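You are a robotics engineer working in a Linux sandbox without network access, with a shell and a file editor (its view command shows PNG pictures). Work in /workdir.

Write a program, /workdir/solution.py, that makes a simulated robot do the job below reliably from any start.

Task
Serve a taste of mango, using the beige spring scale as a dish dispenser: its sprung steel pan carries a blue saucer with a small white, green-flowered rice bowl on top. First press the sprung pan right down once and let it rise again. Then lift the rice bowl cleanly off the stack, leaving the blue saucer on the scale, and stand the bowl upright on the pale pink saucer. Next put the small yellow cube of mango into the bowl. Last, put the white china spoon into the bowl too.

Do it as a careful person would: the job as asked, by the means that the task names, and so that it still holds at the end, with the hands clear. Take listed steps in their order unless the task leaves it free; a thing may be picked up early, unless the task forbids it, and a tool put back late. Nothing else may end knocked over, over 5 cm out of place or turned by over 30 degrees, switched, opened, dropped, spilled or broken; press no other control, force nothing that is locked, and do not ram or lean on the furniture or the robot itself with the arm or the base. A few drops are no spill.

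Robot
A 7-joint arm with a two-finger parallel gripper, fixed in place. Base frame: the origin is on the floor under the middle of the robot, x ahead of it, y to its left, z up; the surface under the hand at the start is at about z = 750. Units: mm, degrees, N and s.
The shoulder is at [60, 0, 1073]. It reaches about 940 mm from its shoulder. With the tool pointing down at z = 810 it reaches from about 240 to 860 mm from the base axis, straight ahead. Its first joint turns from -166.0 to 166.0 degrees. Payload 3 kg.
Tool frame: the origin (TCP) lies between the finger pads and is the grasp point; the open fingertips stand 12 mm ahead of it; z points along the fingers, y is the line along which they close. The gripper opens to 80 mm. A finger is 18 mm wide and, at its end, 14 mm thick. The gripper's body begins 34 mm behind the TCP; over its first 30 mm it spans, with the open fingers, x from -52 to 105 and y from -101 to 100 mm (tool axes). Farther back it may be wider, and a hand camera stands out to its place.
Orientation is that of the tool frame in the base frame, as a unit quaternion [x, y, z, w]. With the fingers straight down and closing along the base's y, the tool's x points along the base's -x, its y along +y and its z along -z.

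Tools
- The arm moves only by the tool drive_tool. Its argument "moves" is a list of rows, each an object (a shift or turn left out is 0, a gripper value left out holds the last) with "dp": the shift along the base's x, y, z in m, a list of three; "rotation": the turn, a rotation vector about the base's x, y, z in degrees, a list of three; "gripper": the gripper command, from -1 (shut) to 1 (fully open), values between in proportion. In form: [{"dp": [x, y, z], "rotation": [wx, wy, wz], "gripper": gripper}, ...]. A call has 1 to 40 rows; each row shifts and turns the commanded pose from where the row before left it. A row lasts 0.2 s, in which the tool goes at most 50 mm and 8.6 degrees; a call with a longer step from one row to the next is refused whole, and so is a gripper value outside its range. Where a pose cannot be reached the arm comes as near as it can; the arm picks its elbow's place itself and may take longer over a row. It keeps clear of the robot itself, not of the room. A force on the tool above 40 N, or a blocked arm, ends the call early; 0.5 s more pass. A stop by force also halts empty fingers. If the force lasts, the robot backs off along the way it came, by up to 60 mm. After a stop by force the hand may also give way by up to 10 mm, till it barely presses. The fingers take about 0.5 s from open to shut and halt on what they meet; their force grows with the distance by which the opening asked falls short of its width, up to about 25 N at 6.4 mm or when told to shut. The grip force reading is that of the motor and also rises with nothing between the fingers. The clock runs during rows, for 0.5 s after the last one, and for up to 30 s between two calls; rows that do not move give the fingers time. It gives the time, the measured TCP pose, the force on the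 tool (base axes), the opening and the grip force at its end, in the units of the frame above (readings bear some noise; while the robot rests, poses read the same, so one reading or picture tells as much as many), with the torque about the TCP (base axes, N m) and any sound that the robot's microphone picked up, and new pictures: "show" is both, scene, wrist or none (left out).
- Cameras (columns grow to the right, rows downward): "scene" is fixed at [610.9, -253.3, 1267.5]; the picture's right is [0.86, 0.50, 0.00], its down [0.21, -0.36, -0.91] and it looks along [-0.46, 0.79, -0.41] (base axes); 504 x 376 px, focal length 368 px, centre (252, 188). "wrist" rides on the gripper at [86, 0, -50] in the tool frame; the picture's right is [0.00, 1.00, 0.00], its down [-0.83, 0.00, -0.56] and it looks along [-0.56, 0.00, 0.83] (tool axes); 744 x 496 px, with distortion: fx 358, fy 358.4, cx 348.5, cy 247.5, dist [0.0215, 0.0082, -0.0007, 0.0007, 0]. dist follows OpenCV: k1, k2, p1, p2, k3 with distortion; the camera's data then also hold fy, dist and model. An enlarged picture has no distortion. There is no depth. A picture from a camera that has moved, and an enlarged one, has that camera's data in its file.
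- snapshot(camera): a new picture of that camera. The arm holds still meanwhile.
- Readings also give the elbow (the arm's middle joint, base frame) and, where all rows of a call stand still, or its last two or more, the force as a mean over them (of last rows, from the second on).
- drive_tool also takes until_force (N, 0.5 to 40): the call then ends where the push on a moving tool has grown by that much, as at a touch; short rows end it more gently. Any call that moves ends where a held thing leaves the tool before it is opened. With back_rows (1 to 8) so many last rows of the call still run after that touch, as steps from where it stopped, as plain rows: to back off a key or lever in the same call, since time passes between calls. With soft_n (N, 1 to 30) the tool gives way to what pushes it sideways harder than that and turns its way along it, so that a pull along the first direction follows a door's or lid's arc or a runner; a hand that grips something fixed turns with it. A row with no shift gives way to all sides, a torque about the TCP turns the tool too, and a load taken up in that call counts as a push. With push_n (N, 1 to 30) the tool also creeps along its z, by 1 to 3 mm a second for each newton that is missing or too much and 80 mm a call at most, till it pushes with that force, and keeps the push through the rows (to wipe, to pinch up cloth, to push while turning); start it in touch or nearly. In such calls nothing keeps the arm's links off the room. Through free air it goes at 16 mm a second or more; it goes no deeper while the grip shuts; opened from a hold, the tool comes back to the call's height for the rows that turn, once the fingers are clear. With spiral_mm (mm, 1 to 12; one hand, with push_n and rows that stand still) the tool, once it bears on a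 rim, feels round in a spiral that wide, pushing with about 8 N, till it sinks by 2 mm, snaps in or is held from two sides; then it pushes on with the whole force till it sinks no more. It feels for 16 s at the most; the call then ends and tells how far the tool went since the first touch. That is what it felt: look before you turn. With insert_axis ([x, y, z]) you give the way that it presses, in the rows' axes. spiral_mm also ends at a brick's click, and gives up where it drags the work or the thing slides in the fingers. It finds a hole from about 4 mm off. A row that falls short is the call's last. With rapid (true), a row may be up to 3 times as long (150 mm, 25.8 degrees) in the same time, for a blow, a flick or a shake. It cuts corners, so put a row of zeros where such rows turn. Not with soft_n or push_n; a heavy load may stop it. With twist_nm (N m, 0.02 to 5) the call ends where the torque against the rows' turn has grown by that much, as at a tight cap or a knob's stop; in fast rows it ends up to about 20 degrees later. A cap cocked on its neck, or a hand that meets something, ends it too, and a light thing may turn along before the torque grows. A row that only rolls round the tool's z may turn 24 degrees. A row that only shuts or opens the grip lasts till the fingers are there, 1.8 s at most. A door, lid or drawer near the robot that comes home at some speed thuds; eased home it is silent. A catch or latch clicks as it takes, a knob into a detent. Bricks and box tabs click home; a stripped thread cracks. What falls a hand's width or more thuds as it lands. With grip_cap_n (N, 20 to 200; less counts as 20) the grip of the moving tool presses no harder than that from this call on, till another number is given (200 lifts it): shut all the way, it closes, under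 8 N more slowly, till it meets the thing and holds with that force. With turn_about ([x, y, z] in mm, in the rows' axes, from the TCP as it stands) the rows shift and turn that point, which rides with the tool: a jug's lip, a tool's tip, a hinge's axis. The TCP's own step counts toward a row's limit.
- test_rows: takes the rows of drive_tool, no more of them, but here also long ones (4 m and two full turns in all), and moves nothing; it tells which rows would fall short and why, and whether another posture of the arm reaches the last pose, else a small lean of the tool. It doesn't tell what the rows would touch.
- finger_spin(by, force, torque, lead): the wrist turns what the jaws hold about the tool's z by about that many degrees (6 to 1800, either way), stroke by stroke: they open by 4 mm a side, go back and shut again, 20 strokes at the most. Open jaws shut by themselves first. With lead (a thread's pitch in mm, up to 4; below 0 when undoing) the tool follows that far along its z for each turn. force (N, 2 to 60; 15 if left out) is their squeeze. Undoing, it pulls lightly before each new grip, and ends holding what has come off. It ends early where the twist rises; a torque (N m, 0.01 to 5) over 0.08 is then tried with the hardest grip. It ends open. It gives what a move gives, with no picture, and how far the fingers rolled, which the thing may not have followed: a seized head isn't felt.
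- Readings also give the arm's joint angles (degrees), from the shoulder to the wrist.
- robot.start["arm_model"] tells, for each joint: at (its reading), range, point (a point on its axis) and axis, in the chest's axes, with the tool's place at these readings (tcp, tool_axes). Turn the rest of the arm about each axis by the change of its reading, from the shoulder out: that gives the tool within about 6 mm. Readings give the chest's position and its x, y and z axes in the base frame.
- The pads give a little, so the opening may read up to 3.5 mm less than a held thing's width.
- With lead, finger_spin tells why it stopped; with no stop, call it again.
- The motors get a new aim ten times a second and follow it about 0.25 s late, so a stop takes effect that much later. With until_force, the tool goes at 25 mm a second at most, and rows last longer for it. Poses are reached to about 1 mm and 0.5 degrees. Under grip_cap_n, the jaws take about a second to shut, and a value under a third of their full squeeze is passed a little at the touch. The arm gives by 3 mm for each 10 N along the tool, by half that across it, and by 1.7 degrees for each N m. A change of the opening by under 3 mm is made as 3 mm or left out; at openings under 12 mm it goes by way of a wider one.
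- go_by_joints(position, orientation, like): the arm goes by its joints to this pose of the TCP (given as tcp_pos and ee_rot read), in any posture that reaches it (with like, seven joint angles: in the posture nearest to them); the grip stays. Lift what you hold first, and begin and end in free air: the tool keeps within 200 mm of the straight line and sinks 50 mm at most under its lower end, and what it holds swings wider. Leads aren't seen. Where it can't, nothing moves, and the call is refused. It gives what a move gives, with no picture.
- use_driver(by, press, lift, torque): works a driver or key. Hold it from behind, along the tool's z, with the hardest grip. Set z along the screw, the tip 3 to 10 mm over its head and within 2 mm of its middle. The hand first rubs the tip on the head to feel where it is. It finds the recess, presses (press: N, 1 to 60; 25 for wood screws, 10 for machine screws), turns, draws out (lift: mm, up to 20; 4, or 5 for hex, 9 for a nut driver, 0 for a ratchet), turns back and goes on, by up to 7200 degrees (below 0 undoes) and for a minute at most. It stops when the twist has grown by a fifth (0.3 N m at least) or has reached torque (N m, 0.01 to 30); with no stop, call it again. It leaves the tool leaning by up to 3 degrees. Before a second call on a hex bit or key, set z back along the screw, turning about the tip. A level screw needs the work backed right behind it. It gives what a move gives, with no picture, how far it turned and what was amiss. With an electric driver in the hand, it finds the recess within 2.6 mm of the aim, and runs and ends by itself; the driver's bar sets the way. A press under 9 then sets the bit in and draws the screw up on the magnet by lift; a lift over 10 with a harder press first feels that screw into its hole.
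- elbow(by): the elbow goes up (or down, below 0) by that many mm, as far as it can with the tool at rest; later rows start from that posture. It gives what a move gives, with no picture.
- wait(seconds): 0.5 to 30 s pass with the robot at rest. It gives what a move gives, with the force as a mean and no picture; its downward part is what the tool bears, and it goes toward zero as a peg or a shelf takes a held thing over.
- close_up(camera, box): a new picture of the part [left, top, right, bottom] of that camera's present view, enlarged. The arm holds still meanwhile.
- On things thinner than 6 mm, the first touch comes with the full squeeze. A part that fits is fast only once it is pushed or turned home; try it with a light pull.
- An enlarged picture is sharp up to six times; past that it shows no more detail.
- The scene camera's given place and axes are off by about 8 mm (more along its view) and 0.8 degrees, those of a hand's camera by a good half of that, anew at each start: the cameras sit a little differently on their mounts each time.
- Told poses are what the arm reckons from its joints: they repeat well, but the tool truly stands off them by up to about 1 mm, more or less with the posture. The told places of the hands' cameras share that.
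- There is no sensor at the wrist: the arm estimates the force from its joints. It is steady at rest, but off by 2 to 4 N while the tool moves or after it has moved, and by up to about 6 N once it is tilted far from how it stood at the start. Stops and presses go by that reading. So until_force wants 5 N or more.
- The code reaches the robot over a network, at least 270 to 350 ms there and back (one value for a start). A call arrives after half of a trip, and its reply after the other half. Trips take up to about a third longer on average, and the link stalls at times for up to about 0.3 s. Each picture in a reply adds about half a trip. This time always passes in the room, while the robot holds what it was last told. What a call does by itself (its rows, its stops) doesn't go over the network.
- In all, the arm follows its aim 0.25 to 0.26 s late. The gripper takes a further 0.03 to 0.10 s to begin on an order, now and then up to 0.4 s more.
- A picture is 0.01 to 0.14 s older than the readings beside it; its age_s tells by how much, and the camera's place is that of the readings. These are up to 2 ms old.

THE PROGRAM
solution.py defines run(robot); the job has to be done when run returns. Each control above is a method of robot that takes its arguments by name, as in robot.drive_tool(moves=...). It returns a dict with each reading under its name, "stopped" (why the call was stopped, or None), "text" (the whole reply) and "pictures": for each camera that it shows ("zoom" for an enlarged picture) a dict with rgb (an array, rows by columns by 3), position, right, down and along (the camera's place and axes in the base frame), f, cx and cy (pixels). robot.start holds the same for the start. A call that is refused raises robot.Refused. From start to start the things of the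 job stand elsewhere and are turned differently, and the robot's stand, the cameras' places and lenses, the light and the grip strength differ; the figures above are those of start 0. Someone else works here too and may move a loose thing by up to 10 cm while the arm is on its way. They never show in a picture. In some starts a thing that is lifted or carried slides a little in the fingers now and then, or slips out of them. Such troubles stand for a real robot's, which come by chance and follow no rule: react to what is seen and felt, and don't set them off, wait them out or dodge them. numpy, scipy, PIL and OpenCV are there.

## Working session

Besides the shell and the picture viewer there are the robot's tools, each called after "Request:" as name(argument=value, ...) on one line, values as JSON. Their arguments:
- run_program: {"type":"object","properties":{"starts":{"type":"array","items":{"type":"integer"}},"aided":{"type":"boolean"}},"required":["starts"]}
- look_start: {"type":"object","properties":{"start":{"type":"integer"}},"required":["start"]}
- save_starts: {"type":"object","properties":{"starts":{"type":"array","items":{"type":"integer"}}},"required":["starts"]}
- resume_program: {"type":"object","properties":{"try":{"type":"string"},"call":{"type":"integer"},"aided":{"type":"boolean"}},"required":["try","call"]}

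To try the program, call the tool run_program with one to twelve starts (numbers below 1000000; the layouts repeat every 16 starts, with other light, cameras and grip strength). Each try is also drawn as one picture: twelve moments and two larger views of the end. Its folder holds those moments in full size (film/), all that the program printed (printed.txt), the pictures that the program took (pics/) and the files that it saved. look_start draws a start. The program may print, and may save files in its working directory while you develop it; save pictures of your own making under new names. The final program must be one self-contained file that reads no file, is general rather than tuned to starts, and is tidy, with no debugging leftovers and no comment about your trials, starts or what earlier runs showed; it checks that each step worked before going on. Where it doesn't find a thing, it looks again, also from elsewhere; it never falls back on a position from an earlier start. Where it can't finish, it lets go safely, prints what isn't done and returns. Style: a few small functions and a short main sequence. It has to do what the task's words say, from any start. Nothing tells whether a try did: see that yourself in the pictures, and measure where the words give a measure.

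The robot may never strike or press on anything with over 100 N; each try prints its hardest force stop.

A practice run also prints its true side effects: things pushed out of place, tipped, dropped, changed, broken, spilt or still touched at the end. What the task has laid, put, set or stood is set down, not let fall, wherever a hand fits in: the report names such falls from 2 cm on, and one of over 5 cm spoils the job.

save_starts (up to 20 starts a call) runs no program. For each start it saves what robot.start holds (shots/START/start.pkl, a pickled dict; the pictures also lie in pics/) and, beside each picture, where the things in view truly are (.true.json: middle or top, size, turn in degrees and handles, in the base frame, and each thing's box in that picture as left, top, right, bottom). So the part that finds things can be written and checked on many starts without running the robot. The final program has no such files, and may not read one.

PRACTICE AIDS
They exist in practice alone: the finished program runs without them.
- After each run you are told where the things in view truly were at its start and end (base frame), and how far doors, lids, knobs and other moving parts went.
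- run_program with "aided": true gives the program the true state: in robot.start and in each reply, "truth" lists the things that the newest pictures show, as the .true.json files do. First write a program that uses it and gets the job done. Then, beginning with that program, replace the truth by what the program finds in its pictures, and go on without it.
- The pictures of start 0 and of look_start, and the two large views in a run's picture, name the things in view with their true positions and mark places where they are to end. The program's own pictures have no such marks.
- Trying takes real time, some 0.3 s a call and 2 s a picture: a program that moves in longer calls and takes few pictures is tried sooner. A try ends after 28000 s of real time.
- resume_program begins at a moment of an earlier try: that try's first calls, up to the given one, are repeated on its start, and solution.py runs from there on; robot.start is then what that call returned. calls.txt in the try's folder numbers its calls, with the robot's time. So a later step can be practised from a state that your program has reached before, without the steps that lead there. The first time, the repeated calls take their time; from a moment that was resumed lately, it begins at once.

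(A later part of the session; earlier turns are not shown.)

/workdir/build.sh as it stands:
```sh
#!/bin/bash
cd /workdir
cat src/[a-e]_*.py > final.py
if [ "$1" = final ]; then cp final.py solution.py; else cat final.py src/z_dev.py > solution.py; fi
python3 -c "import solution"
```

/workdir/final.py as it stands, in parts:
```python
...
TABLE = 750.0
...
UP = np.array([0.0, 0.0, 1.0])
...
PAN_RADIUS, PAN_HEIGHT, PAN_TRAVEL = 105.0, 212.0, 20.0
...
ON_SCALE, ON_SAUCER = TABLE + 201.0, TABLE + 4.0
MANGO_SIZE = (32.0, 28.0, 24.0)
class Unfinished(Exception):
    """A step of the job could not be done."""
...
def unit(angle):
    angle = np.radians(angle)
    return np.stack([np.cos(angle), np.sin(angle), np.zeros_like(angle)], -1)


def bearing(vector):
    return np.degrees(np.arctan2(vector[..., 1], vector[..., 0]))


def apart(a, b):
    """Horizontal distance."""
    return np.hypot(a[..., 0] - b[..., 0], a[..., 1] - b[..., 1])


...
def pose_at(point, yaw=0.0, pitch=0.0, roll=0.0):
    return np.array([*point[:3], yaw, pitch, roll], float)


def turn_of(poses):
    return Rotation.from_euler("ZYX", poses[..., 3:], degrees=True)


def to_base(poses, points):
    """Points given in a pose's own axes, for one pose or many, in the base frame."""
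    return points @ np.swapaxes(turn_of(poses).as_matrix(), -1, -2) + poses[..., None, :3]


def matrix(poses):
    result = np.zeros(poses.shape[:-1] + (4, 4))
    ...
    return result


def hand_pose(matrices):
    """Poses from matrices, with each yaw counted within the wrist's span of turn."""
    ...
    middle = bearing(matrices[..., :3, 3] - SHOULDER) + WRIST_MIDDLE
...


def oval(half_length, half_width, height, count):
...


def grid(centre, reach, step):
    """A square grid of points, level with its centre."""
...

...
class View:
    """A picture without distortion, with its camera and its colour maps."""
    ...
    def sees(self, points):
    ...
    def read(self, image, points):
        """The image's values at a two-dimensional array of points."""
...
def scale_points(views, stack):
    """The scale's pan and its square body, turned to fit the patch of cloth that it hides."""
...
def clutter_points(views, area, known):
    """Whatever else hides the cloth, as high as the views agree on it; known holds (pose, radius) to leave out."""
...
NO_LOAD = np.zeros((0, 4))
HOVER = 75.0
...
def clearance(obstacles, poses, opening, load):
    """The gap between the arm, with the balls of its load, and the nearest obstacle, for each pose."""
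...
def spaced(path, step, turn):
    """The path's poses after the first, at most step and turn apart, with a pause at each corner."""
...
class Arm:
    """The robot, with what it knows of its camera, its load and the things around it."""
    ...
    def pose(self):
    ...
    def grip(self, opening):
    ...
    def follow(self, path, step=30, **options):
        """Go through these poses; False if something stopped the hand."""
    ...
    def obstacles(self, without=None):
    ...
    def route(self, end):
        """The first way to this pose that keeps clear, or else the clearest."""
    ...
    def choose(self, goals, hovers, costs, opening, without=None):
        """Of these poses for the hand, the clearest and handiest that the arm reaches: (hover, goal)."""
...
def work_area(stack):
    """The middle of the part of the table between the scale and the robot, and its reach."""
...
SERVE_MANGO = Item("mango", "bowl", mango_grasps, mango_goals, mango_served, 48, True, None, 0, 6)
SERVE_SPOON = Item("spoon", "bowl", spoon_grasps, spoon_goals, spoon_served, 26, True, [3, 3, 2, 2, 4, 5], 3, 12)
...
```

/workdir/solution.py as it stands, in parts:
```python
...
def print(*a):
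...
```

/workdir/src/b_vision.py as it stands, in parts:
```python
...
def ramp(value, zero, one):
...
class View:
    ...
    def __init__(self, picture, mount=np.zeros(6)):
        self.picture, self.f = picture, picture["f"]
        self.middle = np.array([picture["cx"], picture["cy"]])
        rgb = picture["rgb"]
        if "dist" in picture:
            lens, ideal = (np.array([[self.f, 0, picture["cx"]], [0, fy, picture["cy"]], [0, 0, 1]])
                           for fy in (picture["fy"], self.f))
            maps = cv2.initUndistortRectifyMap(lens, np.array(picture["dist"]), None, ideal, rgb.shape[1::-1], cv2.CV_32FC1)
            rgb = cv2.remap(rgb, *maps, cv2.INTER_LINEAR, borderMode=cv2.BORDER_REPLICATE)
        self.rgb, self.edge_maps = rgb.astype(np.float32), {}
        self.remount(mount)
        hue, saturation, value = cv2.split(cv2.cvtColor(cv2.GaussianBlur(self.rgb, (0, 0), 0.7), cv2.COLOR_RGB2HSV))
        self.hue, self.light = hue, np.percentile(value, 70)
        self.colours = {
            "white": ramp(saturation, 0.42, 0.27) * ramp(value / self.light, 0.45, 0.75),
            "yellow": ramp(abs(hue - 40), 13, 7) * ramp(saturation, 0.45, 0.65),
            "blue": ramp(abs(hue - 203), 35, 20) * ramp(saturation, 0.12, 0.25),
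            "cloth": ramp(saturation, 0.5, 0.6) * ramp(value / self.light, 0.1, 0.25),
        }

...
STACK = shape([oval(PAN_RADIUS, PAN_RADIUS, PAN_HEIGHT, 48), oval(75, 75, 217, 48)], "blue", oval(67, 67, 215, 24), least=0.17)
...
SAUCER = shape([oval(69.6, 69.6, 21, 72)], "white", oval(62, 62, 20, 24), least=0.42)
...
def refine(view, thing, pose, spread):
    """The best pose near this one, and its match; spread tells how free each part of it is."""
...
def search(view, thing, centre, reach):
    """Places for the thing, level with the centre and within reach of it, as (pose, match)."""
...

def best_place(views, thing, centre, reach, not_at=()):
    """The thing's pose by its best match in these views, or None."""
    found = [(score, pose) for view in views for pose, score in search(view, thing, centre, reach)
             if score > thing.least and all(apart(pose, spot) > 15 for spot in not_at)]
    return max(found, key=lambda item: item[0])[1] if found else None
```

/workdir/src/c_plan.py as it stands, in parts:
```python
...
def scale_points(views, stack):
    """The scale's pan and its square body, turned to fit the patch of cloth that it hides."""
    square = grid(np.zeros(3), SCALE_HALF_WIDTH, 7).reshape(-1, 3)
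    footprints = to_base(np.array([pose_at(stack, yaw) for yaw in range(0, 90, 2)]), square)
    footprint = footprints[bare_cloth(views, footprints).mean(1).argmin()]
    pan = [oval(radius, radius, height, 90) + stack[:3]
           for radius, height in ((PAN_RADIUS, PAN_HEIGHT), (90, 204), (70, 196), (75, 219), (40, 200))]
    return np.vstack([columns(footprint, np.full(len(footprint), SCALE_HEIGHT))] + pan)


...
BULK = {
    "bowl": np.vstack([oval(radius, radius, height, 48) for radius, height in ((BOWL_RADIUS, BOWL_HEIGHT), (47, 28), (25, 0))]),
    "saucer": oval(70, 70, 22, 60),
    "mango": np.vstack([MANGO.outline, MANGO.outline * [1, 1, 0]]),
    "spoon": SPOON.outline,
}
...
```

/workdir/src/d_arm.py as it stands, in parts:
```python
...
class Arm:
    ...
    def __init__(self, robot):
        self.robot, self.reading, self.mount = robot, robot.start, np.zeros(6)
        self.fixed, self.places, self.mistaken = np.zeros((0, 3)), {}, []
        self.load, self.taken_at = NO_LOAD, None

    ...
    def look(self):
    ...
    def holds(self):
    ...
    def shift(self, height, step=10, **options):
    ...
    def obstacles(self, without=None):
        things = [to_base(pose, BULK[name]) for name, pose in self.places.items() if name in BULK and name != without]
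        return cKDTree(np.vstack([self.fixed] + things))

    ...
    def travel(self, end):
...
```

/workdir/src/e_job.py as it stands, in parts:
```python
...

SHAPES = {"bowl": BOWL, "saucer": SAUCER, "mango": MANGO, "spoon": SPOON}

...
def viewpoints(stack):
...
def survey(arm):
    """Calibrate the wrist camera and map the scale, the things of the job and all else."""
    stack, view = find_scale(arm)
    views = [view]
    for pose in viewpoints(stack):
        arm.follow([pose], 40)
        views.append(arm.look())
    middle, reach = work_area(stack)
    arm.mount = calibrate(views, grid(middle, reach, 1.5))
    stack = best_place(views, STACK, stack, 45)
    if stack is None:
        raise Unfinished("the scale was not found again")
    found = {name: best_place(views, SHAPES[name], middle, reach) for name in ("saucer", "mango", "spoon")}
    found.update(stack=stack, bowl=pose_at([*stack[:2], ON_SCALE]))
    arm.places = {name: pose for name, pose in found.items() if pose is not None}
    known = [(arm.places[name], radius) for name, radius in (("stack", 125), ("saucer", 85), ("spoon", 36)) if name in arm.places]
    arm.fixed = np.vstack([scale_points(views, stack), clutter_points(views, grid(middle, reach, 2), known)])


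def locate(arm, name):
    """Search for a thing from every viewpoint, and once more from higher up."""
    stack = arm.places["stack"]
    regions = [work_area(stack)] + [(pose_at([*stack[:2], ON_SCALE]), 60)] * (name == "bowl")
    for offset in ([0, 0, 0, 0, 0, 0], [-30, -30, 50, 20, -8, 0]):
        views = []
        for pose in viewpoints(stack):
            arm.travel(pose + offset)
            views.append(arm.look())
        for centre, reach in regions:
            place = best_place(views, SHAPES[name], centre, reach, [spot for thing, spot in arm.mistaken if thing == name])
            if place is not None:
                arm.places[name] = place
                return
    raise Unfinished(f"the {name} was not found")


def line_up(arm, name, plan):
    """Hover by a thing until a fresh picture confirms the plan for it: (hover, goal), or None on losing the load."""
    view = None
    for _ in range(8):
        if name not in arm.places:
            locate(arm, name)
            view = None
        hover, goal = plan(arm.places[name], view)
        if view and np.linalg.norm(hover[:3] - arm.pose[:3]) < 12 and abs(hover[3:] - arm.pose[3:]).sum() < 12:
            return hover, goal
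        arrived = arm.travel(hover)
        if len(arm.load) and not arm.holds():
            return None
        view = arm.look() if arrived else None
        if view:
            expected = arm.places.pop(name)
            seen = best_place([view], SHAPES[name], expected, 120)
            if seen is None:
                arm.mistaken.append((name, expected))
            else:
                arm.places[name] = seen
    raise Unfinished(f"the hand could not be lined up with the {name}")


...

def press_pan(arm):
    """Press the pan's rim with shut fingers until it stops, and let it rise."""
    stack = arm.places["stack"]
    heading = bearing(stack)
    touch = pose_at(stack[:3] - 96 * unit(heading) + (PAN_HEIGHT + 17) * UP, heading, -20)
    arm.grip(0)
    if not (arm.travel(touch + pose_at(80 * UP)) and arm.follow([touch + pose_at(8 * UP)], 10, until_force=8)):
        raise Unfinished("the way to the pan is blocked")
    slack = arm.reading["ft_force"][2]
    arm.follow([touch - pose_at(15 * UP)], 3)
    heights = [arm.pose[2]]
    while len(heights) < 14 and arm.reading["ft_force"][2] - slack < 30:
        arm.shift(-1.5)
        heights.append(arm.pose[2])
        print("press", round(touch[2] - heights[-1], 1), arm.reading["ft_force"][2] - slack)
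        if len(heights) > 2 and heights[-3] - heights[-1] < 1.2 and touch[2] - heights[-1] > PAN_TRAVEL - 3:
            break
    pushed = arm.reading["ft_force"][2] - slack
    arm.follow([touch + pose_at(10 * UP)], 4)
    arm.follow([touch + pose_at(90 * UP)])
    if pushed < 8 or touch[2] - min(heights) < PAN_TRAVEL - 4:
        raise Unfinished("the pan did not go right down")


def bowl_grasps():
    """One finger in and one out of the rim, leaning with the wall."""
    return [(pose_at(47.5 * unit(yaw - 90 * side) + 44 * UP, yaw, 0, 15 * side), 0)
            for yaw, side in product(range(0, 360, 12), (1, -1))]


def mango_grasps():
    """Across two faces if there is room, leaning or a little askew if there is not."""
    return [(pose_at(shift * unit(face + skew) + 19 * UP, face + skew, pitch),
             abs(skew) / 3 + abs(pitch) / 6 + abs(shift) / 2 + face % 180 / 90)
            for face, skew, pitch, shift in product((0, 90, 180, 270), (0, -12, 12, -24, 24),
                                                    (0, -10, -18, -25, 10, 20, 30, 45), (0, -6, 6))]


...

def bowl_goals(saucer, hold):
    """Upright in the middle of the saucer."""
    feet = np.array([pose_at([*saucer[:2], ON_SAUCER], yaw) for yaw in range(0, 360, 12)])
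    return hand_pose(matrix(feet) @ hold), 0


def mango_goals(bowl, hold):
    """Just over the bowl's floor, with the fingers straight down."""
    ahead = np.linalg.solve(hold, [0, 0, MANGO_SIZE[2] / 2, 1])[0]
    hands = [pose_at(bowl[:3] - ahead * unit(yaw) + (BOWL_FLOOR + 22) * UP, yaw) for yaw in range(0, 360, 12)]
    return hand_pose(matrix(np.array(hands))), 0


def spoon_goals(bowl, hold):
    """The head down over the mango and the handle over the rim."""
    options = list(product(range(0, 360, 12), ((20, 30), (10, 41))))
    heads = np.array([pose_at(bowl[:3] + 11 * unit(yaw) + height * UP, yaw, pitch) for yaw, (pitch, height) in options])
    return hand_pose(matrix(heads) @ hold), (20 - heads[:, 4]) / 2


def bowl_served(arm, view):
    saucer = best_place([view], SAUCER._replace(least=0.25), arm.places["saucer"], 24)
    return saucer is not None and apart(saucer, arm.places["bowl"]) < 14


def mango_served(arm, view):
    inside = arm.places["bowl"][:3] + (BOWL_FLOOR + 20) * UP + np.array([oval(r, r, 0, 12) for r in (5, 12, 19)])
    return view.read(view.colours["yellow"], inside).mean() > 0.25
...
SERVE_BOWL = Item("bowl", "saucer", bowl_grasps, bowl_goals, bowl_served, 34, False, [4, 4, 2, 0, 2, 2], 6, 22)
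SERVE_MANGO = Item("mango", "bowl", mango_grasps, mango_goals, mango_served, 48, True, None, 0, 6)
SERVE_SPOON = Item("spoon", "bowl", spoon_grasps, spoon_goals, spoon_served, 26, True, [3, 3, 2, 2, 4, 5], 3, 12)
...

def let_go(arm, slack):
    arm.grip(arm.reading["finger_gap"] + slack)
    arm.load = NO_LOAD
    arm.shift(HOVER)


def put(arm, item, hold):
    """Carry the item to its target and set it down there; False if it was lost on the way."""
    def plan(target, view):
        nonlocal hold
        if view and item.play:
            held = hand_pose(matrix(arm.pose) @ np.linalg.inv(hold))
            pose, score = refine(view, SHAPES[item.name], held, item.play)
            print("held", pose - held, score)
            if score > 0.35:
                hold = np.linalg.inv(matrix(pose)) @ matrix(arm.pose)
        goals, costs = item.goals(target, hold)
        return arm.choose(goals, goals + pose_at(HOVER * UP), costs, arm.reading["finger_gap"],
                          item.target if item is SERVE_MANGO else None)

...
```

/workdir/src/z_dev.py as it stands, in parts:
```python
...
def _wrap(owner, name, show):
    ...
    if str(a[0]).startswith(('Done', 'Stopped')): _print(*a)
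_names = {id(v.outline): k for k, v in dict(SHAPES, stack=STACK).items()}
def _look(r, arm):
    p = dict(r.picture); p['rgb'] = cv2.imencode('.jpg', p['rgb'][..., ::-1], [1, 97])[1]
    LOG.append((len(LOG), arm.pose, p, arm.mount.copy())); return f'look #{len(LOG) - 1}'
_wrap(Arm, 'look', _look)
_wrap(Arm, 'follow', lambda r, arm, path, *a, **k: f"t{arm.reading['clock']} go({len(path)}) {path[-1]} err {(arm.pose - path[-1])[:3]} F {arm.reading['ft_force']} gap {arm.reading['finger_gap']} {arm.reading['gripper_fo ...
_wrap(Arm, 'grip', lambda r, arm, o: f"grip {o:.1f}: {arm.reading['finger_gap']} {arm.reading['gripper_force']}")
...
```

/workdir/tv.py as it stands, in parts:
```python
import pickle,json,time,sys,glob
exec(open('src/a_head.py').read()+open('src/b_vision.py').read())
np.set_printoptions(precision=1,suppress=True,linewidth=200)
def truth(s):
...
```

View /workdir/runs/008_start12/film.png

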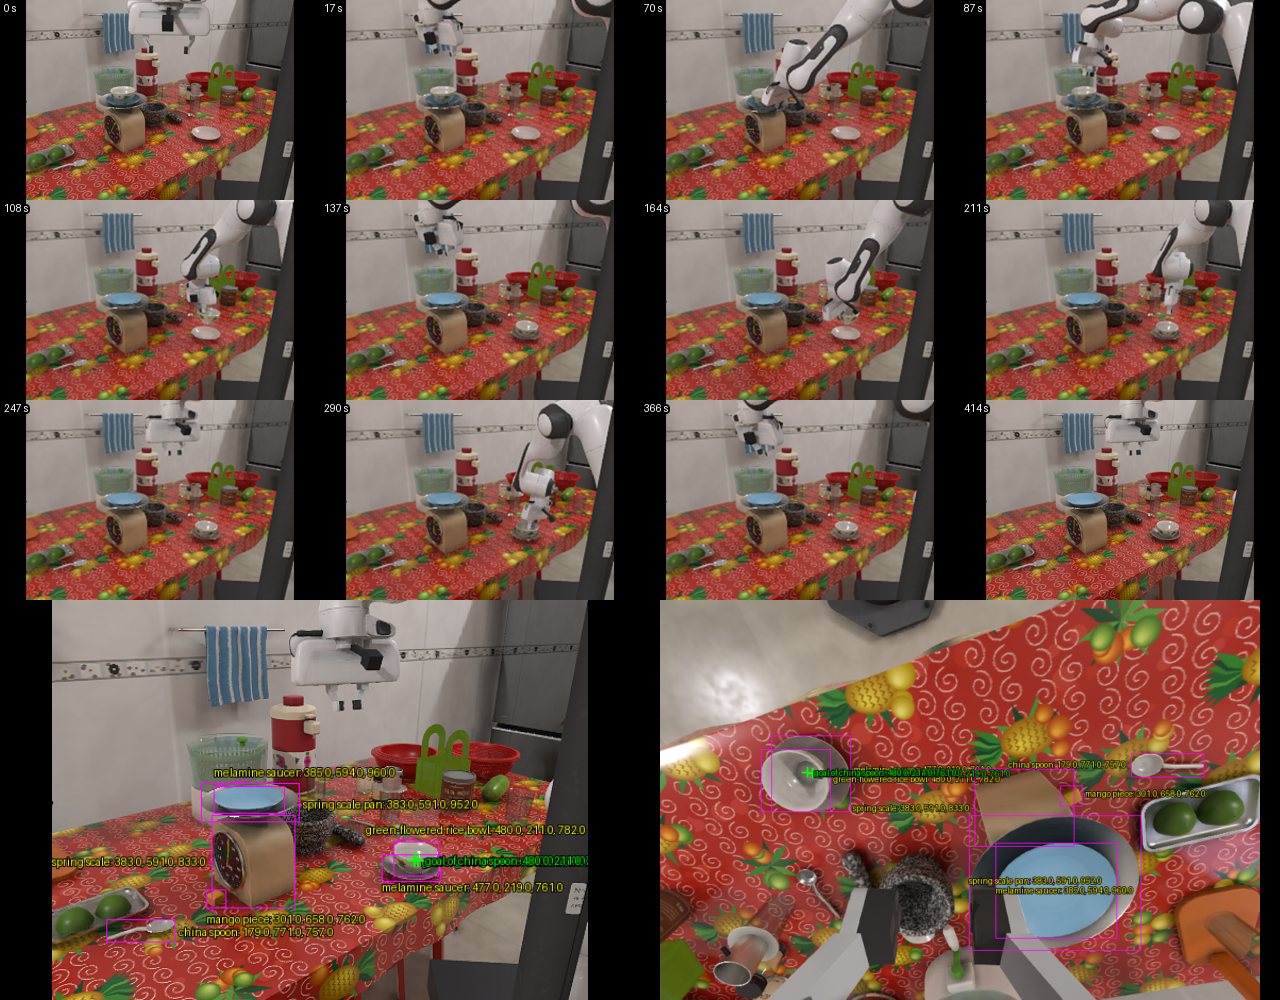

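```bash
cd /workdir; cat > exp_press.py <<'E'

np.set_printoptions(precision=1, suppress=True, linewidth=200)
def tr(robot):
    T = robot.snapshot(camera="scene")["truth"]
    T = T["things"] if isinstance(T, dict) else T
    pan = [t for t in T if "pan" in t["name"]][0]; bowl = [t for t in T if "bowl" in t["name"]]
    return pan, bowl[0] if bowl else {}
def run(robot):
    arm = Arm(robot); arm.grip(0); out=[]
    for d, r in ((-93, 96), (-93, 103), (-93, 89), (-177, 103), (-177, 96), (-120, 103), (-135, 103)):
        pan, _ = tr(robot); c = np.array(pan["centre"]); c[2] = 0
        touch = pose_at(c + r * unit(d) + 979 * UP, d + 180, -20)
        arm.follow([touch + pose_at(80 * UP)]); arm.follow([touch + pose_at(10 * UP)], 10, until_force=8)
        f0 = np.array(arm.reading["ft_force"]); line = f"d{d} r{r}: "
        for depth in (14, 24, 27, 30, 33):
            arm.follow([touch - pose_at(depth * UP)], 3)
            f = np.array(arm.reading["ft_force"]) - f0
            line += f"[{depth}: z{979 - arm.pose[2]:.1f} F{f[2]:.1f} out{f @ unit(d):.1f}] "
        pan, bowl = tr(robot); line += f" pan {pan['now']} {np.array(pan['centre'])[:2] - c[:2]} tilt {bowl.get('tilt')}"
        arm.follow([touch + pose_at(20 * UP)], 4); arm.follow([touch + pose_at(80 * UP)])
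        pan, bowl = tr(robot); line += f" after {np.array(pan['centre'])[:2] - c[:2]}"
        print(line)
E
cat final.py exp_press.py > solution.py
```

```text
(no output)
```

Request:
run_program(starts=[12,7], aided=true)

```text
start 12: the program ran to its end; ended at 152 s after 85 calls; force stops 7, the hardest at 44 N; side effects: none; picture: runs/009_start12/film.png
truly, at the start (base frame, mm): spring scale pan middle [389.0, 601.0, 951.0], slid to 2.2 (shut 0.0, open 22.0); green-flowered rice bowl middle [389.0, 601.0, 979.0], turned -135.0 degrees; melamine saucer middle [478.0, 216.0, 761.0], turned -106.0 degrees; mango piece middle [301.0, 658.0, 762.0], turned 146.0 degrees; china spoon middle [179.0, 771.0, 757.0], turned -65.0 degrees; melamine saucer middle [389.0, 601.0, 958.0], turned -135.0 degrees
truly, at the end (base frame, mm): spring scale pan middle [391.0, 592.0, 951.0], slid to 2.2 (shut 0.0, open 22.0); green-flowered rice bowl middle [382.0, 603.0, 979.0], turned -131.0 degrees; melamine saucer middle [478.0, 216.0, 761.0], turned -106.0 degrees; mango piece middle [301.0, 658.0, 762.0], turned 146.0 degrees; china spoon middle [179.0, 771.0, 757.0], turned -65.0 degrees; melamine saucer middle [392.0, 599.0, 958.0], turned -131.0 degrees; spring scale middle [391.0, 592.0, 833.0], turned -131.0 degrees; stone mortar middle [601.0, 488.0, 798.0], turned -135.0 degrees
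truly, parts that move: spring scale pan slides from 0 (shut) to 22 (open) mm: 2.2 at the start, 2.2 to 22 on the way, 2.2 at the end; salad spinner crank turns from 0 (shut) to 360 (open) degrees: 0 at the start, 0 to 0 on the way, 0 at the end; spring scale needle turns from 0 (shut) to 360 (open) degrees: 356.4 at the start, 35 to 356.4 on the way, 35.3 at the end
d-93 r96: [14: z8.8 F9.9 out0.6] [24: z19.2 F16.3 out-7.3] [27: z24.4 F19.8 out-8.9] [30: z24.6 F29.7 out-10.2] [33: z17.5 F14.0 out-5.0]  pan 15.7 [ 6. -6.] tilt 1 after [ 2. -8.]
d-93 r103: [14: z8.9 F9.7 out1.6] [24: z18.5 F20.5 out3.6] [27: z20.7 F31.7 out4.4] [30: z14.5 F14.4 out7.2] [33: z20.9 F36.7 out9.9]  pan 22.0 [1. 0.] tilt 0 after [1. 0.]
d-93 r89: [14: z10.1 F7.5 out1.5] [24: z19.2 F14.8 out-3.5] [27: z24.1 F18.3 out-5.9] [30: z25.4 F26.9 out-6.1] [33: z20.0 F12.6 out-2.9]  pan 15.1 [ 2. -2.] tilt 1 after [ 0. -5.]
d-177 r103: [14: z9.5 F9.5 out0.4] [24: z19.4 F17.3 out1.6] [27: z21.9 F27.2 out2.6] [30: z16.6 F14.3 out-0.2] [33: z21.9 F32.9 out3.6]  pan 22.0 [0. 1.] tilt 0 after [0. 1.]
d-177 r96: [14: z8.7 F11.4 out2.0] [24: z18.6 F20.7 out-0.9] [27: z25.0 F23.8 out-4.0] [30: z25.1 F31.1 out-8.3] [33: z17.9 F14.5 out-2.6]  pan 15.4 [-8.  8.] tilt 3 after [-1.  3.]
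d-120 r103: [14: z9.6 F6.3 out3.1] [24: z19.1 F16.7 out3.3] [27: z21.7 F26.5 out6.2] [30: z16.6 F12.8 out7.4] [33: z21.4 F33.3 out11.0]  pan 22.0 [0. 0.] tilt 0 after [0. 0.]
d-135 r103: [14: z9.6 F7.3 out2.5] [24: z18.8 F16.0 out3.0] [27: z20.8 F27.0 out8.0] [30: z16.3 F12.3 out5.4] [33: z20.8 F32.2 out11.5]  pan 22.0 [0. 0.] tilt 0 after [0. 0.]

start 7: the program ran to its end; ended at 151 s after 85 calls; force stops 6, the hardest at 46 N; side effects: none; picture: runs/009_start7/film.png
truly, at the start (base frame, mm): spring scale pan middle [389.0, 672.0, 951.0], slid to 2.2 (shut 0.0, open 22.0); green-flowered rice bowl middle [389.0, 672.0, 979.0], turned -135.0 degrees; melamine saucer middle [487.0, 298.0, 761.0], turned 89.0 degrees; mango piece middle [142.0, 713.0, 762.0], turned 6.0 degrees; china spoon middle [53.0, 675.0, 757.0], turned -76.0 degrees; melamine saucer middle [389.0, 672.0, 958.0], turned -135.0 degrees
truly, at the end (base frame, mm): spring scale pan middle [391.0, 650.0, 951.0], slid to 2.2 (shut 0.0, open 22.0); green-flowered rice bowl middle [393.0, 655.0, 979.0], turned -134.0 degrees; melamine saucer middle [487.0, 298.0, 761.0], turned 89.0 degrees; mango piece middle [142.0, 713.0, 762.0], turned 6.0 degrees; china spoon middle [53.0, 675.0, 757.0], turned -76.0 degrees; melamine saucer middle [393.0, 657.0, 958.0], turned -134.0 degrees; spring scale middle [391.0, 650.0, 833.0], turned -133.0 degrees; stone mortar middle [601.0, 559.0, 798.0], turned -135.0 degrees
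truly, parts that move: spring scale pan slides from 0 (shut) to 22 (open) mm: 2.2 at the start, 2.2 to 22 on the way, 2.2 at the end; salad spinner crank turns from 0 (shut) to 360 (open) degrees: 0 at the start, 0 to 0 on the way, 0 at the end
d-93 r96: [14: z8.7 F9.6 out-4.7] [24: z19.3 F15.9 out-7.9] [27: z24.3 F20.6 out-9.2] [30: z24.7 F29.8 out-9.2] [33: z18.8 F13.1 out-4.0]  pan 15.1 [ 6. -6.] tilt 2 after [ 1. -9.]
d-93 r103: [14: z10.3 F8.9 out1.9] [24: z18.9 F18.6 out4.3] [27: z20.7 F27.9 out11.4] [30: z16.4 F12.1 out4.1] [33: z21.0 F33.4 out14.7]  pan 22.0 [0. 0.] tilt 0 after [0. 0.]
d-93 r89: [14: z9.9 F8.0 out1.6] [24: z19.2 F15.5 out-3.6] [27: z23.7 F18.4 out-10.6] [30: z26.5 F25.1 out-8.6] [33: z26.9 F35.0 out-9.7]  pan 22.0 [ 4. -7.] tilt 2 after [  0. -13.]
d-177 r103: [14: z9.4 F7.9 out3.6] [24: z17.9 F15.4 out2.3] [27: z21.6 F25.6 out3.5] [30: z16.7 F11.5 out2.9] [33: z22.1 F25.5 out4.8]  pan 22.0 [0. 0.] tilt 0 after [1. 0.]
d-177 r96: [14: z8.4 F9.2 out0.9] [24: z18.1 F19.8 out1.4] [27: z19.1 F32.6 out0.1] [30: z13.6 F13.5 out1.1] [33: z19.2 F33.2 out1.3]  pan 22.0 [0. 0.] tilt 0 after [0. 0.]
d-120 r103: [14: z9.4 F6.0 out0.6] [24: z18.3 F16.9 out5.6] [27: z21.7 F25.6 out6.0] [30: z15.8 F13.9 out7.6] [33: z21.9 F32.7 out13.5]  pan 22.0 [0. 0.] tilt 0 after [0. 0.]
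d-135 r103: [14: z9.2 F7.9 out1.3] [24: z19.0 F16.0 out-0.1] [27: z20.6 F30.0 out2.1] [30: z15.8 F11.3 out4.8] [33: z20.8 F32.7 out10.2]  pan 22.0 [0. 0.] tilt 0 after [0. 0.]
```

```bash
cd /workdir; cat > tc.py <<'E'
import pickle,time,sys
from final import *
from tv import truth
np.set_printoptions(precision=1,suppress=True,linewidth=200)
def load(d,idx=None):
    L=pickle.load(open(f'runs/{d}/log.pkl','rb')); out=[]
    for i,pose,p,m in (L if idx is None else [L[i] for i in idx]):
        p=dict(p); p['rgb']=cv2.imdecode(p['rgb'],1)[...,::-1].copy(); v=View(p,L[-1][3]); v.hand=pose; out.append(v)
    return out
def hmap(P,mid,reach):
    im=np.zeros((int(reach)+1,int(reach)+1),np.uint8)
    for p in P[np.argsort(P[:,2])]:
        i,j=((p[:2]-mid[:2]+reach)/2).astype(int); im[max(i-2,0):i+2,max(j-2,0):j+2]=min(255,(p[2]-TABLE)*1.2+20)
    return im
def picture(views,P,mid,reach):
    area=grid(mid,reach,2); c=[v.read(v.colours['cloth'],area) for v in views]; k=np.argmax([cv2.blur(x,(25,25)) for x in c],0)
    base=np.take_along_axis(np.array([v.read(v.rgb,area) for v in views]),k[None,...,None],0)[0].astype(np.uint8)[...,::-1]//2
    h=hmap(P,mid,reach); col=cv2.applyColorMap(h,cv2.COLORMAP_JET); base[h>0]=col[h>0]; return base
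if __name__=='__main__':
  ims=[]
  for d in sys.argv[1:]:
    s=int(d.split('start')[1]); T=truth(s); views=load(d,range(5))
    mid,reach=work_area(T['stack'])
    P=np.vstack([scale_points(views,T['stack']),clutter_points(views,grid(mid,reach,2),[(T['stack'],125),(T['saucer'],85),(T['spoon'],36)])])
    ims.append(picture(views,P,mid,reach))
    class R:
        start=dict(tcp_pos=[300,400,1200],ee_rot=[0,1,0,0],finger_gap=48)
        def test_rows(s,moves): return {}
    arm=Arm(R()); arm.fixed=P; arm.places=dict(T)
    for item in (SERVE_MANGO,SERVE_SPOON):
        grasps,costs=map(np.array,zip(*item.grasps())); goals=hand_pose(matrix(T[item.name])@matrix(grasps)); back=turn_of(goals).apply(UP); t=time.time()
        h,g=arm.choose(goals,goals+np.pad(HOVER*back,((0,0),(0,3))),costs,item.opening,item.name)
        r=arm.route(h); print(item.name,T[item.name],g,clearance(arm.obstacles(item.name),np.array([g,h]),item.opening,NO_LOAD),len(r),clearance(arm.obstacles(),spaced(r,20,10),48,NO_LOAD).min())
  cv2.imwrite('v/a.png',np.hstack(ims))
E
python3 tc.py 008_start7 008_start12
```

```text
mango [142. 713. 750.   6.   0.   0.] [142. 713. 769.   6.   0.   0.] [20.9 76.9] 6 65.23294013690303
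spoon [ 61.7 640.1 750.  -76.    0.    0. ] [ 51.1 682.8 765.5 104.   10.    0. ] [24.8 82.5] 6 75.2585983326341
mango [301. 658. 750. 146.   0.   0.] [295.1 659.  769.  -10.  -25.    0. ] [ 6.7 31.1] 9 31.118418767685945
spoon [194.2 738.4 750.  -65.    0.    0. ] [175.6 778.3 768.8 115.  -10.  -20. ] [19.5 73.4] 6 65.89425135484042
```

View /workdir/v/a.png

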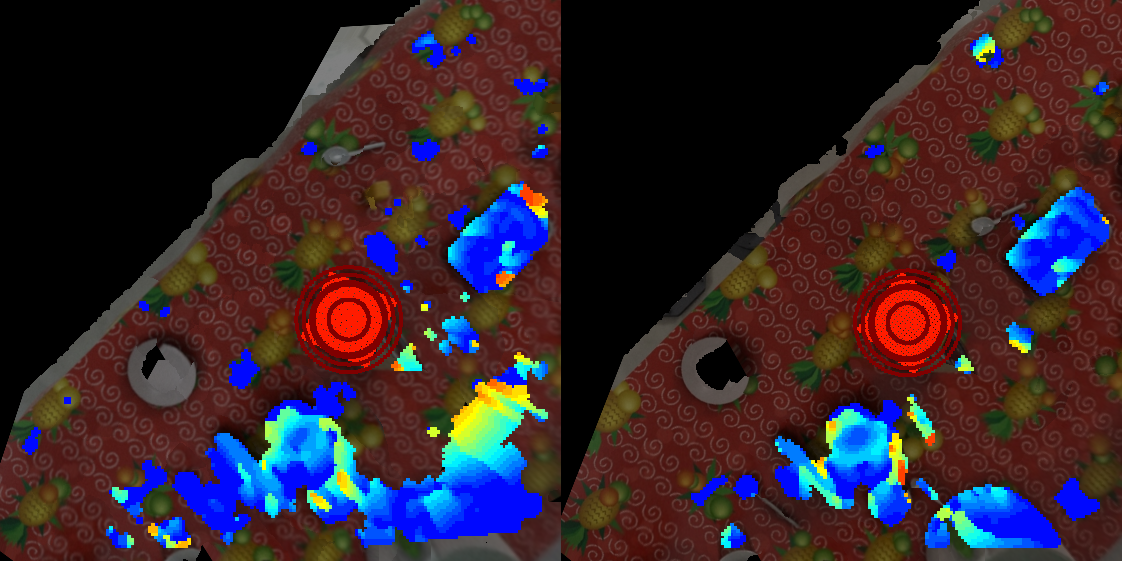

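```bash
cd /workdir; python3 - <<'E'
from tc import *
T=truth(7); mid,reach=work_area(T['stack'])
views=load('008_start7',range(5))
for (c,r) in ((382,250),(243,368),(425,150),(335,395),(460,335),(490,420)):
    p=np.array([[[mid[0]-reach+2*r,mid[1]-reach+2*c,TABLE]]])
    print(p[0,0],[ (np.round(cv2.cvtColor(v.read(cv2.GaussianBlur(v.rgb,(0,0),1),p),cv2.COLOR_RGB2HSV)[0,0]/[1,.01,v.light/100])).astype(int).tolist() for v in views if v.sees(p)[0,0]])
E
```

```text
[248.8 737.5 750. ] [[117, 46, 74], [116, 47, 73], [115, 49, 75], [113, 54, 68], [118, 49, 71]]
[484.8 459.5 750. ] [[127, 51, 72], [125, 53, 69], [126, 51, 70], [126, 47, 70]]
[ 48.8 823.5 750. ] [[120, 53, 68], [118, 44, 65], [125, 51, 67], [121, 46, 68], [124, 48, 69]]
[538.8 643.5 750. ] [[3, 55, 62], [2, 26, 57], [1, 54, 60], [196, 14, 55], [220, 6, 31]]
[418.8 893.5 750. ] [[202, 39, 58], [198, 26, 26], [203, 40, 74], [195, 5, 114], [130, 50, 49]]
[588.8 953.5 750. ] [[175, 3, 111], [142, 3, 29]]
```

```bash
cd /workdir; python3 - <<'E'
import re
def sub(f,a,b):
    s=open(f).read(); assert s.count(a)==1,(f,a,s.count(a)); open(f,'w').write(s.replace(a,b))
def subdef(f,name,new):
    s=open(f).read(); m=re.search(r'^def '+name+r'\(.*?(?=^\S)',s+'\nX',re.S|re.M); 
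    body=m.group(0); tail=body[len(body.rstrip('\n')):]
    s=(s+'\nX').replace(body,new.strip('\n')+tail)[:-2]; open(f,'w').write(s)
B,C,D,E='src/b_vision.py','src/c_plan.py','src/d_arm.py','src/e_job.py'
sub(B,'''            "white": ramp(saturation, 0.42, 0.27) * ramp(value / self.light, 0.45, 0.75),
''','''            "pale": ramp(saturation, 0.42, 0.27),
            "white": ramp(saturation, 0.42, 0.27) * ramp(value / self.light, 0.45, 0.75),
''')
sub(B,'''            "cloth": ramp(saturation, 0.5, 0.6) * ramp(value / self.light, 0.1, 0.25),
''','''            "cloth": ramp(saturation - 0.17 * beige_or_blue, 0.33, 0.43).astype(np.float32) * ramp(value / self.light, 0.1, 0.25),
''')
sub(B,'''        self.colours = {
''','''        beige_or_blue = (abs(hue - 35) < 20) | (abs(hue - 203) < 35)
        self.colours = {
''')
sub(B,'''def best_place(views, thing, centre, reach, not_at=()):''','''def best_place(views, thing, centre, reach):''')
sub(B,'''    found = [(score, pose) for view in views for pose, score in search(view, thing, centre, reach)
             if score > thing.least and all(apart(pose, spot) > 15 for spot in not_at)]
''','''    found = [(score, pose) for view in views for pose, score in search(view, thing, centre, reach) if score > thing.least]
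''')
sub(C,'''    """The scale's pan and its square body, turned to fit the patch of cloth that it hides."""''','''    """Points on the scale, from its foot: the pan, and the square body turned to fit the cloth that it hides."""''')
sub(C,'''    pan = [oval(radius, radius, height, 90) + stack[:3]
''','''    pan = [oval(radius, radius, height, 90)
''')
sub(C,'''SCALE_HEIGHT))] + pan)''','''SCALE_HEIGHT)) - stack[:3]] + pan)''')
sub(D,'''self.fixed, self.places, self.mistaken = np.zeros((0, 3)), {}, []''','''self.clutter, self.bulk, self.places = np.zeros((0, 3)), dict(BULK), {}''')
sub(D,'''[to_base(pose, BULK[name]) for name, pose in self.places.items() if name in BULK and name != without]''','''[to_base(pose, self.bulk[name]) for name, pose in self.places.items() if name != without]''')
sub(D,'[self.fixed]','[self.clutter]')
sub(E,'SHAPES = {"bowl"','SHAPES = {"stack": STACK, "bowl"')
sub(E,'''    arm.fixed = np.vstack([scale_points(views, stack), clutter_points(views, grid(middle, reach, 2), known)])''','''    arm.bulk["stack"], arm.clutter = scale_points(views, stack), clutter_points(views, grid(middle, reach, 2), known)''')
subdef(E,'locate','''
def locate(arm, name):
    """Search for a thing from every viewpoint, and once more from higher up."""
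    stack = arm.places["stack"]
    regions = [(pose_at([*stack[:2], ON_SCALE]), 60)] * (name == "bowl") + [work_area(stack)]
    for offset in ([0, 0, 0, 0, 0, 0], [-30, -30, 50, 20, -8, 0]):
        views = []
        for pose in viewpoints(stack):
            arm.travel(pose + offset)
            views.append(arm.look())
        for centre, reach in regions:
            place = best_place(views, SHAPES[name], centre, reach)
            if place is not None:
                arm.places[name] = place
                return
    raise Unfinished(f"the {name} was not found")
''')
subdef(E,'line_up','''
def line_up(arm, name, plan):
    """Hover by a thing until a fresh picture confirms the plan for it: (hover, goal), or None on losing the load."""
    view, hidden_at = None, None
    if name not in arm.places:
        locate(arm, name)
    for _ in range(8):
        hover, goal = plan(arm.places[name], view)
        if view and np.linalg.norm(hover[:3] - arm.pose[:3]) < 12 and abs(hover[3:] - arm.pose[3:]).sum() < 12:
            return hover, goal
        arrived = arm.travel(hover)
        if len(arm.load) and not arm.holds():
            return None
        view = arm.look() if arrived else None
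        seen = view and best_place([view], SHAPES[name], arm.places[name], 120)
        if seen is not None:
            arm.places[name] = seen
        elif view and (hidden_at is None or apart(hidden_at, arm.places[name]) > 5):
            view, hidden_at = None, arm.places[name]
            locate(arm, name)
    raise Unfinished(f"the hand could not be lined up with the {name}")
''')
subdef(E,'press_pan','''
def press_pan(arm):
    """Press the edge of the pan with the flat ends of the shut fingers until it stops, and let it rise."""
    def plan(stack, view):
        heading = bearing(stack)
        above = pose_at(stack[:3] - PAN_RADIUS * unit(heading) + (PAN_HEIGHT + 25) * UP, heading, -20)
        return above + pose_at(HOVER * UP), above

    arm.grip(0)
    for _ in range(3):
        hover, above = line_up(arm, "stack", plan)
        depths, force = [0], 0
        if arm.follow([above], 10, until_force=8):
            slack = arm.reading["ft_force"][2]
            arm.shift(-30, 3)
            while depths[-1] < PAN_TRAVEL + 8 and force < 32:
                arm.shift(-3, 1.5)
                depths.append(above[2] - 9 - arm.pose[2])
                force = arm.reading["ft_force"][2] - slack
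                print("press", depths[-1], force)
                if depths[-1] > PAN_TRAVEL - 3 and depths[-1] - depths[-2] < 0.8:
                    break
            arm.shift(45, 4)
        arm.follow([hover])
        if force > 8 and abs(depths[-1] - PAN_TRAVEL) < 5:
            arm.places["bowl"] = pose_at([*arm.places["stack"][:2], ON_SCALE])
            return
    raise Unfinished("the pan did not go right down")
''')
sub(E,'''(pose_at(shift * unit(face + skew) + 19 * UP, face + skew, pitch),
             abs(skew) / 3 + abs(pitch) / 6 + abs(shift) / 2 + face % 180 / 90)''','''(pose_at(shift * unit(face + skew) + 22 * UP, face + skew, pitch),
             abs(skew) / 3 + abs(pitch) / 6 + abs(shift) / 2 + face % 180 / 25)''')
subdef(E,'mango_goals','''
def mango_goals(bowl, hold, width):
    """As deep in the bowl as leaves the fingers room to open, and with them straight down."""
    ahead = np.linalg.solve(hold, [0, 0, MANGO_SIZE[2] / 2, 1])[0]
    hands = [pose_at(bowl[:3] - ahead * unit(yaw) + (width + 6) * UP, yaw) for yaw in range(0, 360, 12)]
    return hand_pose(matrix(np.array(hands))), 0
''')
sub(E,'def bowl_goals(saucer, hold)','def bowl_goals(saucer, hold, width)')
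sub(E,'def spoon_goals(bowl, hold)','def spoon_goals(bowl, hold, width)')
sub(E,'item.goals(target, hold)','item.goals(target, hold, arm.reading["finger_gap"])')
sub(E,'48, True, None, 0, 6)','48, True, None, 0, 5)')
subdef(E,'bowl_served','''
def bowl_served(arm, view):
    under = pose_at([*arm.places["bowl"][:2], TABLE])
    saucer, score = refine(view, SAUCER._replace(colour="pale"), under, [4, 4, 0, 0, 0, 0])
    print("bowl served", saucer, score)
    return score > 0.2 and apart(saucer, under) < 12
''')
subdef(E,'let_go','''
def let_go(arm, slack):
    """Open the fingers and lift them; where they jam, they open a little higher up."""
    width = arm.reading["finger_gap"]
    for _ in range(3):
        arm.grip(width + slack)
        if arm.reading["finger_gap"] > width + slack - 1:
            break
        arm.grip(width)
        arm.shift(4)
    arm.load = NO_LOAD
    arm.shift(HOVER)
''')
sub('src/z_dev.py',"dict(SHAPES, stack=STACK)","SHAPES")
sub('src/z_dev.py',"def _look(r, arm):","""_wrap(None, 'line_up', lambda r, arm, name, plan: f"== line_up {name}: {r is not None}")
def _look(r, arm):""")
sub('src/z_dev.py',"""{arm.reading['stopped'] or ''} " + ' '.join(l for l in arm.reading['text'].splitlines() if l.startswith(('sound', 'out of', 'heard', 'micro'))))""","""{(arm.reading['stopped'] or '')[:110]} " + ' '.join(f'{k}={v}' for k, v in arm.reading.items() if k not in robot_keys and v))
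robot_keys = {'clock', 'tcp_pos', 'ee_rot', 'ft_force', 'ft_torque', 'finger_gap', 'gripper_force', 'joint angles', 'elbow', 'chest position', 'chest axes', 'text', 'stopped', 'pictures', 'truth'}""")
sub('tc.py',"scale_points(views,T['stack'])","scale_points(views,T['stack'])+T['stack'][:3]")
sub('tc.py',"arm.fixed=P;","arm.clutter=P; arm.bulk['stack']=P[:0];")
E
./build.sh; python3 tc.py 008_start7 008_start12
```

```text
mango [142. 713. 750.   6.   0.   0.] [142. 713. 772.   6.   0.   0.] [ 55.1 135. ] 6 68.14014139159971
spoon [ 61.7 640.1 750.  -76.    0.    0. ] [ 51.1 682.8 765.5 104.   10.    0. ] [24.8 69.1] 6 69.1073596287657
mango [301. 658. 750. 146.   0.   0.] [295.1 659.  772.  -10.  -25.    0. ] [ 7.3 28.9] 9 28.893652245377318
spoon [194.2 738.4 750.  -65.    0.    0. ] [175.6 778.3 768.8 115.  -20.  -20. ] [21.7 80.6] 6 66.27780622200054
```

Request:
run_program(starts=[7,12,0,1])

```text
start 7: the program ran to its end; ended at 211 s after 89 calls; force stops 0; side effects: none; picture: runs/010_start7/film.png
truly, at the start (base frame, mm): spring scale pan middle [389.0, 672.0, 951.0], slid to 2.2 (shut 0.0, open 22.0); green-flowered rice bowl middle [389.0, 672.0, 979.0], turned -135.0 degrees; melamine saucer middle [487.0, 298.0, 761.0], turned 89.0 degrees; mango piece middle [142.0, 713.0, 762.0], turned 6.0 degrees; china spoon middle [53.0, 675.0, 757.0], turned -76.0 degrees; melamine saucer middle [389.0, 672.0, 958.0], turned -135.0 degrees
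truly, at the end (base frame, mm): spring scale pan middle [389.0, 672.0, 952.0], slid to 0.6 (shut 0.0, open 22.0); green-flowered rice bowl middle [486.0, 296.0, 782.0], turned -136.0 degrees; melamine saucer middle [487.0, 298.0, 761.0], turned 89.0 degrees; mango piece middle [484.0, 298.0, 770.0], turned 15.0 degrees; china spoon middle [490.0, 315.0, 802.0], turned -84.0 degrees; melamine saucer middle [389.0, 672.0, 960.0], turned -135.0 degrees
truly, parts that move: spring scale pan slides from 0 (shut) to 22 (open) mm: 2.2 at the start, 0.6 to 22 on the way, 0.6 at the end; spring scale needle turns from 0 (shut) to 360 (open) degrees: 35.2 at the start, 35.2 to 35.2 on the way, 35.2 at the end; salad spinner crank turns from 0 (shut) to 360 (open) degrees: 0 at the start, 0 to 0 on the way, 0 at the end
Done: the bowl stands on the pink saucer with the mango and the spoon in it.
[]

start 12: the program ran to its end; ended at 493 s after 194 calls; force stops 0; side effects: china spoon table1 was dropped, not set down; china spoon was let fall 40 cm into its place; picture: runs/010_start12/film.png
truly, at the start (base frame, mm): spring scale pan middle [389.0, 601.0, 951.0], slid to 2.2 (shut 0.0, open 22.0); green-flowered rice bowl middle [389.0, 601.0, 979.0], turned -135.0 degrees; melamine saucer middle [478.0, 216.0, 761.0], turned -106.0 degrees; mango piece middle [301.0, 658.0, 762.0], turned 146.0 degrees; china spoon middle [179.0, 771.0, 757.0], turned -65.0 degrees; melamine saucer middle [389.0, 601.0, 958.0], turned -135.0 degrees
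truly, at the end (base frame, mm): spring scale pan middle [389.0, 601.0, 952.0], slid to 0.6 (shut 0.0, open 22.0); green-flowered rice bowl middle [482.0, 209.0, 782.0], turned -133.0 degrees; melamine saucer middle [478.0, 216.0, 761.0], turned -106.0 degrees; mango piece middle [482.0, 211.0, 770.0], turned 167.0 degrees; china spoon middle [292.0, 431.0, 757.0], turned -142.0 degrees; melamine saucer middle [389.0, 601.0, 960.0], turned -135.0 degrees; spring scale middle [389.0, 601.0, 833.0], turned -135.0 degrees
truly, parts that move: spring scale pan slides from 0 (shut) to 22 (open) mm: 2.2 at the start, 0.6 to 22 on the way, 0.6 at the end; spring scale needle turns from 0 (shut) to 360 (open) degrees: 35.2 at the start, 10 to 35.2 on the way, 10 at the end; salad spinner crank turns from 0 (shut) to 360 (open) degrees: 0 at the start, 0 to 0 on the way, 0 at the end
Stopped, as the spoon could not be set down. Not done: put the spoon into the bowl.
['== located bowl [482. 209. 750.   0.   0.   0.]', '== located bowl [482.1 209.2 750.    0.    0.    0. ]', '== line_up bowl: False', '== put spoon: False', '== located spoon [254.9 401.7 750.  217.1   0.    0. ]', '== located bowl [482.1 209.3 750.    0.    0.    0. ]', '== located bowl [482.3 209.4 750.    0.    0.    0. ]', '== located bowl [482.3 209.1 750.    0.    0.    0. ]']

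start 0: the program ran to its end; ended at 355 s after 165 calls; force stops 0; side effects: none; picture: runs/010_start0/film.png
truly, at the start (base frame, mm): spring scale pan middle [354.0, 636.0, 951.0], slid to 2.2 (shut 0.0, open 22.0); green-flowered rice bowl middle [354.0, 636.0, 979.0], turned -135.0 degrees; melamine saucer middle [379.0, 283.0, 761.0], turned 93.0 degrees; mango piece middle [199.0, 541.0, 762.0], turned -156.0 degrees; china spoon middle [11.0, 733.0, 757.0], turned -138.0 degrees; melamine saucer middle [354.0, 636.0, 958.0], turned -135.0 degrees
truly, at the end (base frame, mm): spring scale pan middle [354.0, 637.0, 952.0], slid to 0.6 (shut 0.0, open 22.0); green-flowered rice bowl middle [378.0, 284.0, 782.0], turned -128.0 degrees; melamine saucer middle [379.0, 283.0, 761.0], turned 93.0 degrees; mango piece middle [377.0, 284.0, 770.0], turned -156.0 degrees; china spoon middle [9.0, 732.0, 757.0], turned -138.0 degrees; melamine saucer middle [354.0, 637.0, 960.0], turned -135.0 degrees; spring scale needle middle [306.0, 679.0, 857.0], turned to 10.0 degrees (shut 0.0, open 360.0); orange half middle [218.0, 899.0, 771.0], turned -135.0 degrees; orange half middle [164.0, 953.0, 771.0], turned -135.0 degrees; small steel tray middle [191.0, 926.0, 757.0], turned -135.0 degrees; spring scale middle [354.0, 637.0, 833.0], turned -135.0 degrees
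truly, parts that move: spring scale pan slides from 0 (shut) to 22 (open) mm: 2.2 at the start, 0.6 to 22 on the way, 0.6 at the end; spring scale needle turns from 0 (shut) to 360 (open) degrees: 35.2 at the start, 10 to 35.2 on the way, 10 at the end; salad spinner crank turns from 0 (shut) to 360 (open) degrees: 0 at the start, 0 to 0 on the way, 0 at the end
Stopped, as the spoon could not be set down. Not done: put the spoon into the bowl.
['== located bowl [378.7 284.2 750.    0.    0.    0. ]', '== located bowl [378.4 284.1 750.    0.    0.    0. ]', '== located bowl [378.6 283.8 750.    0.    0.    0. ]']

start 1: the program ran to its end; ended at 203 s after 85 calls; force stops 0; side effects: none; picture: runs/010_start1/film.png
truly, at the start (base frame, mm): spring scale pan middle [424.0, 636.0, 951.0], slid to 2.2 (shut 0.0, open 22.0); green-flowered rice bowl middle [424.0, 636.0, 979.0], turned -135.0 degrees; melamine saucer middle [505.0, 317.0, 761.0], turned 32.0 degrees; mango piece middle [308.0, 485.0, 762.0], turned 139.0 degrees; china spoon middle [189.0, 739.0, 757.0], turned -28.0 degrees; melamine saucer middle [424.0, 636.0, 958.0], turned -135.0 degrees
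truly, at the end (base frame, mm): spring scale pan middle [424.0, 637.0, 952.0], slid to 0.6 (shut 0.0, open 22.0); green-flowered rice bowl middle [502.0, 316.0, 782.0], turned -135.0 degrees; melamine saucer middle [505.0, 317.0, 761.0], turned 32.0 degrees; mango piece middle [506.0, 319.0, 770.0], turned 138.0 degrees; china spoon middle [484.0, 312.0, 804.0], turned -2.0 degrees; melamine saucer middle [424.0, 637.0, 960.0], turned -135.0 degrees
truly, parts that move: spring scale pan slides from 0 (shut) to 22 (open) mm: 2.2 at the start, 0.6 to 22 on the way, 0.6 at the end; spring scale needle turns from 0 (shut) to 360 (open) degrees: 35.2 at the start, 35.2 to 35.2 on the way, 35.2 at the end; salad spinner crank turns from 0 (shut) to 360 (open) degrees: 0 at the start, 0 to 0 on the way, 0 at the end
Done: the bowl stands on the pink saucer with the mango and the spoon in it.
[]
```

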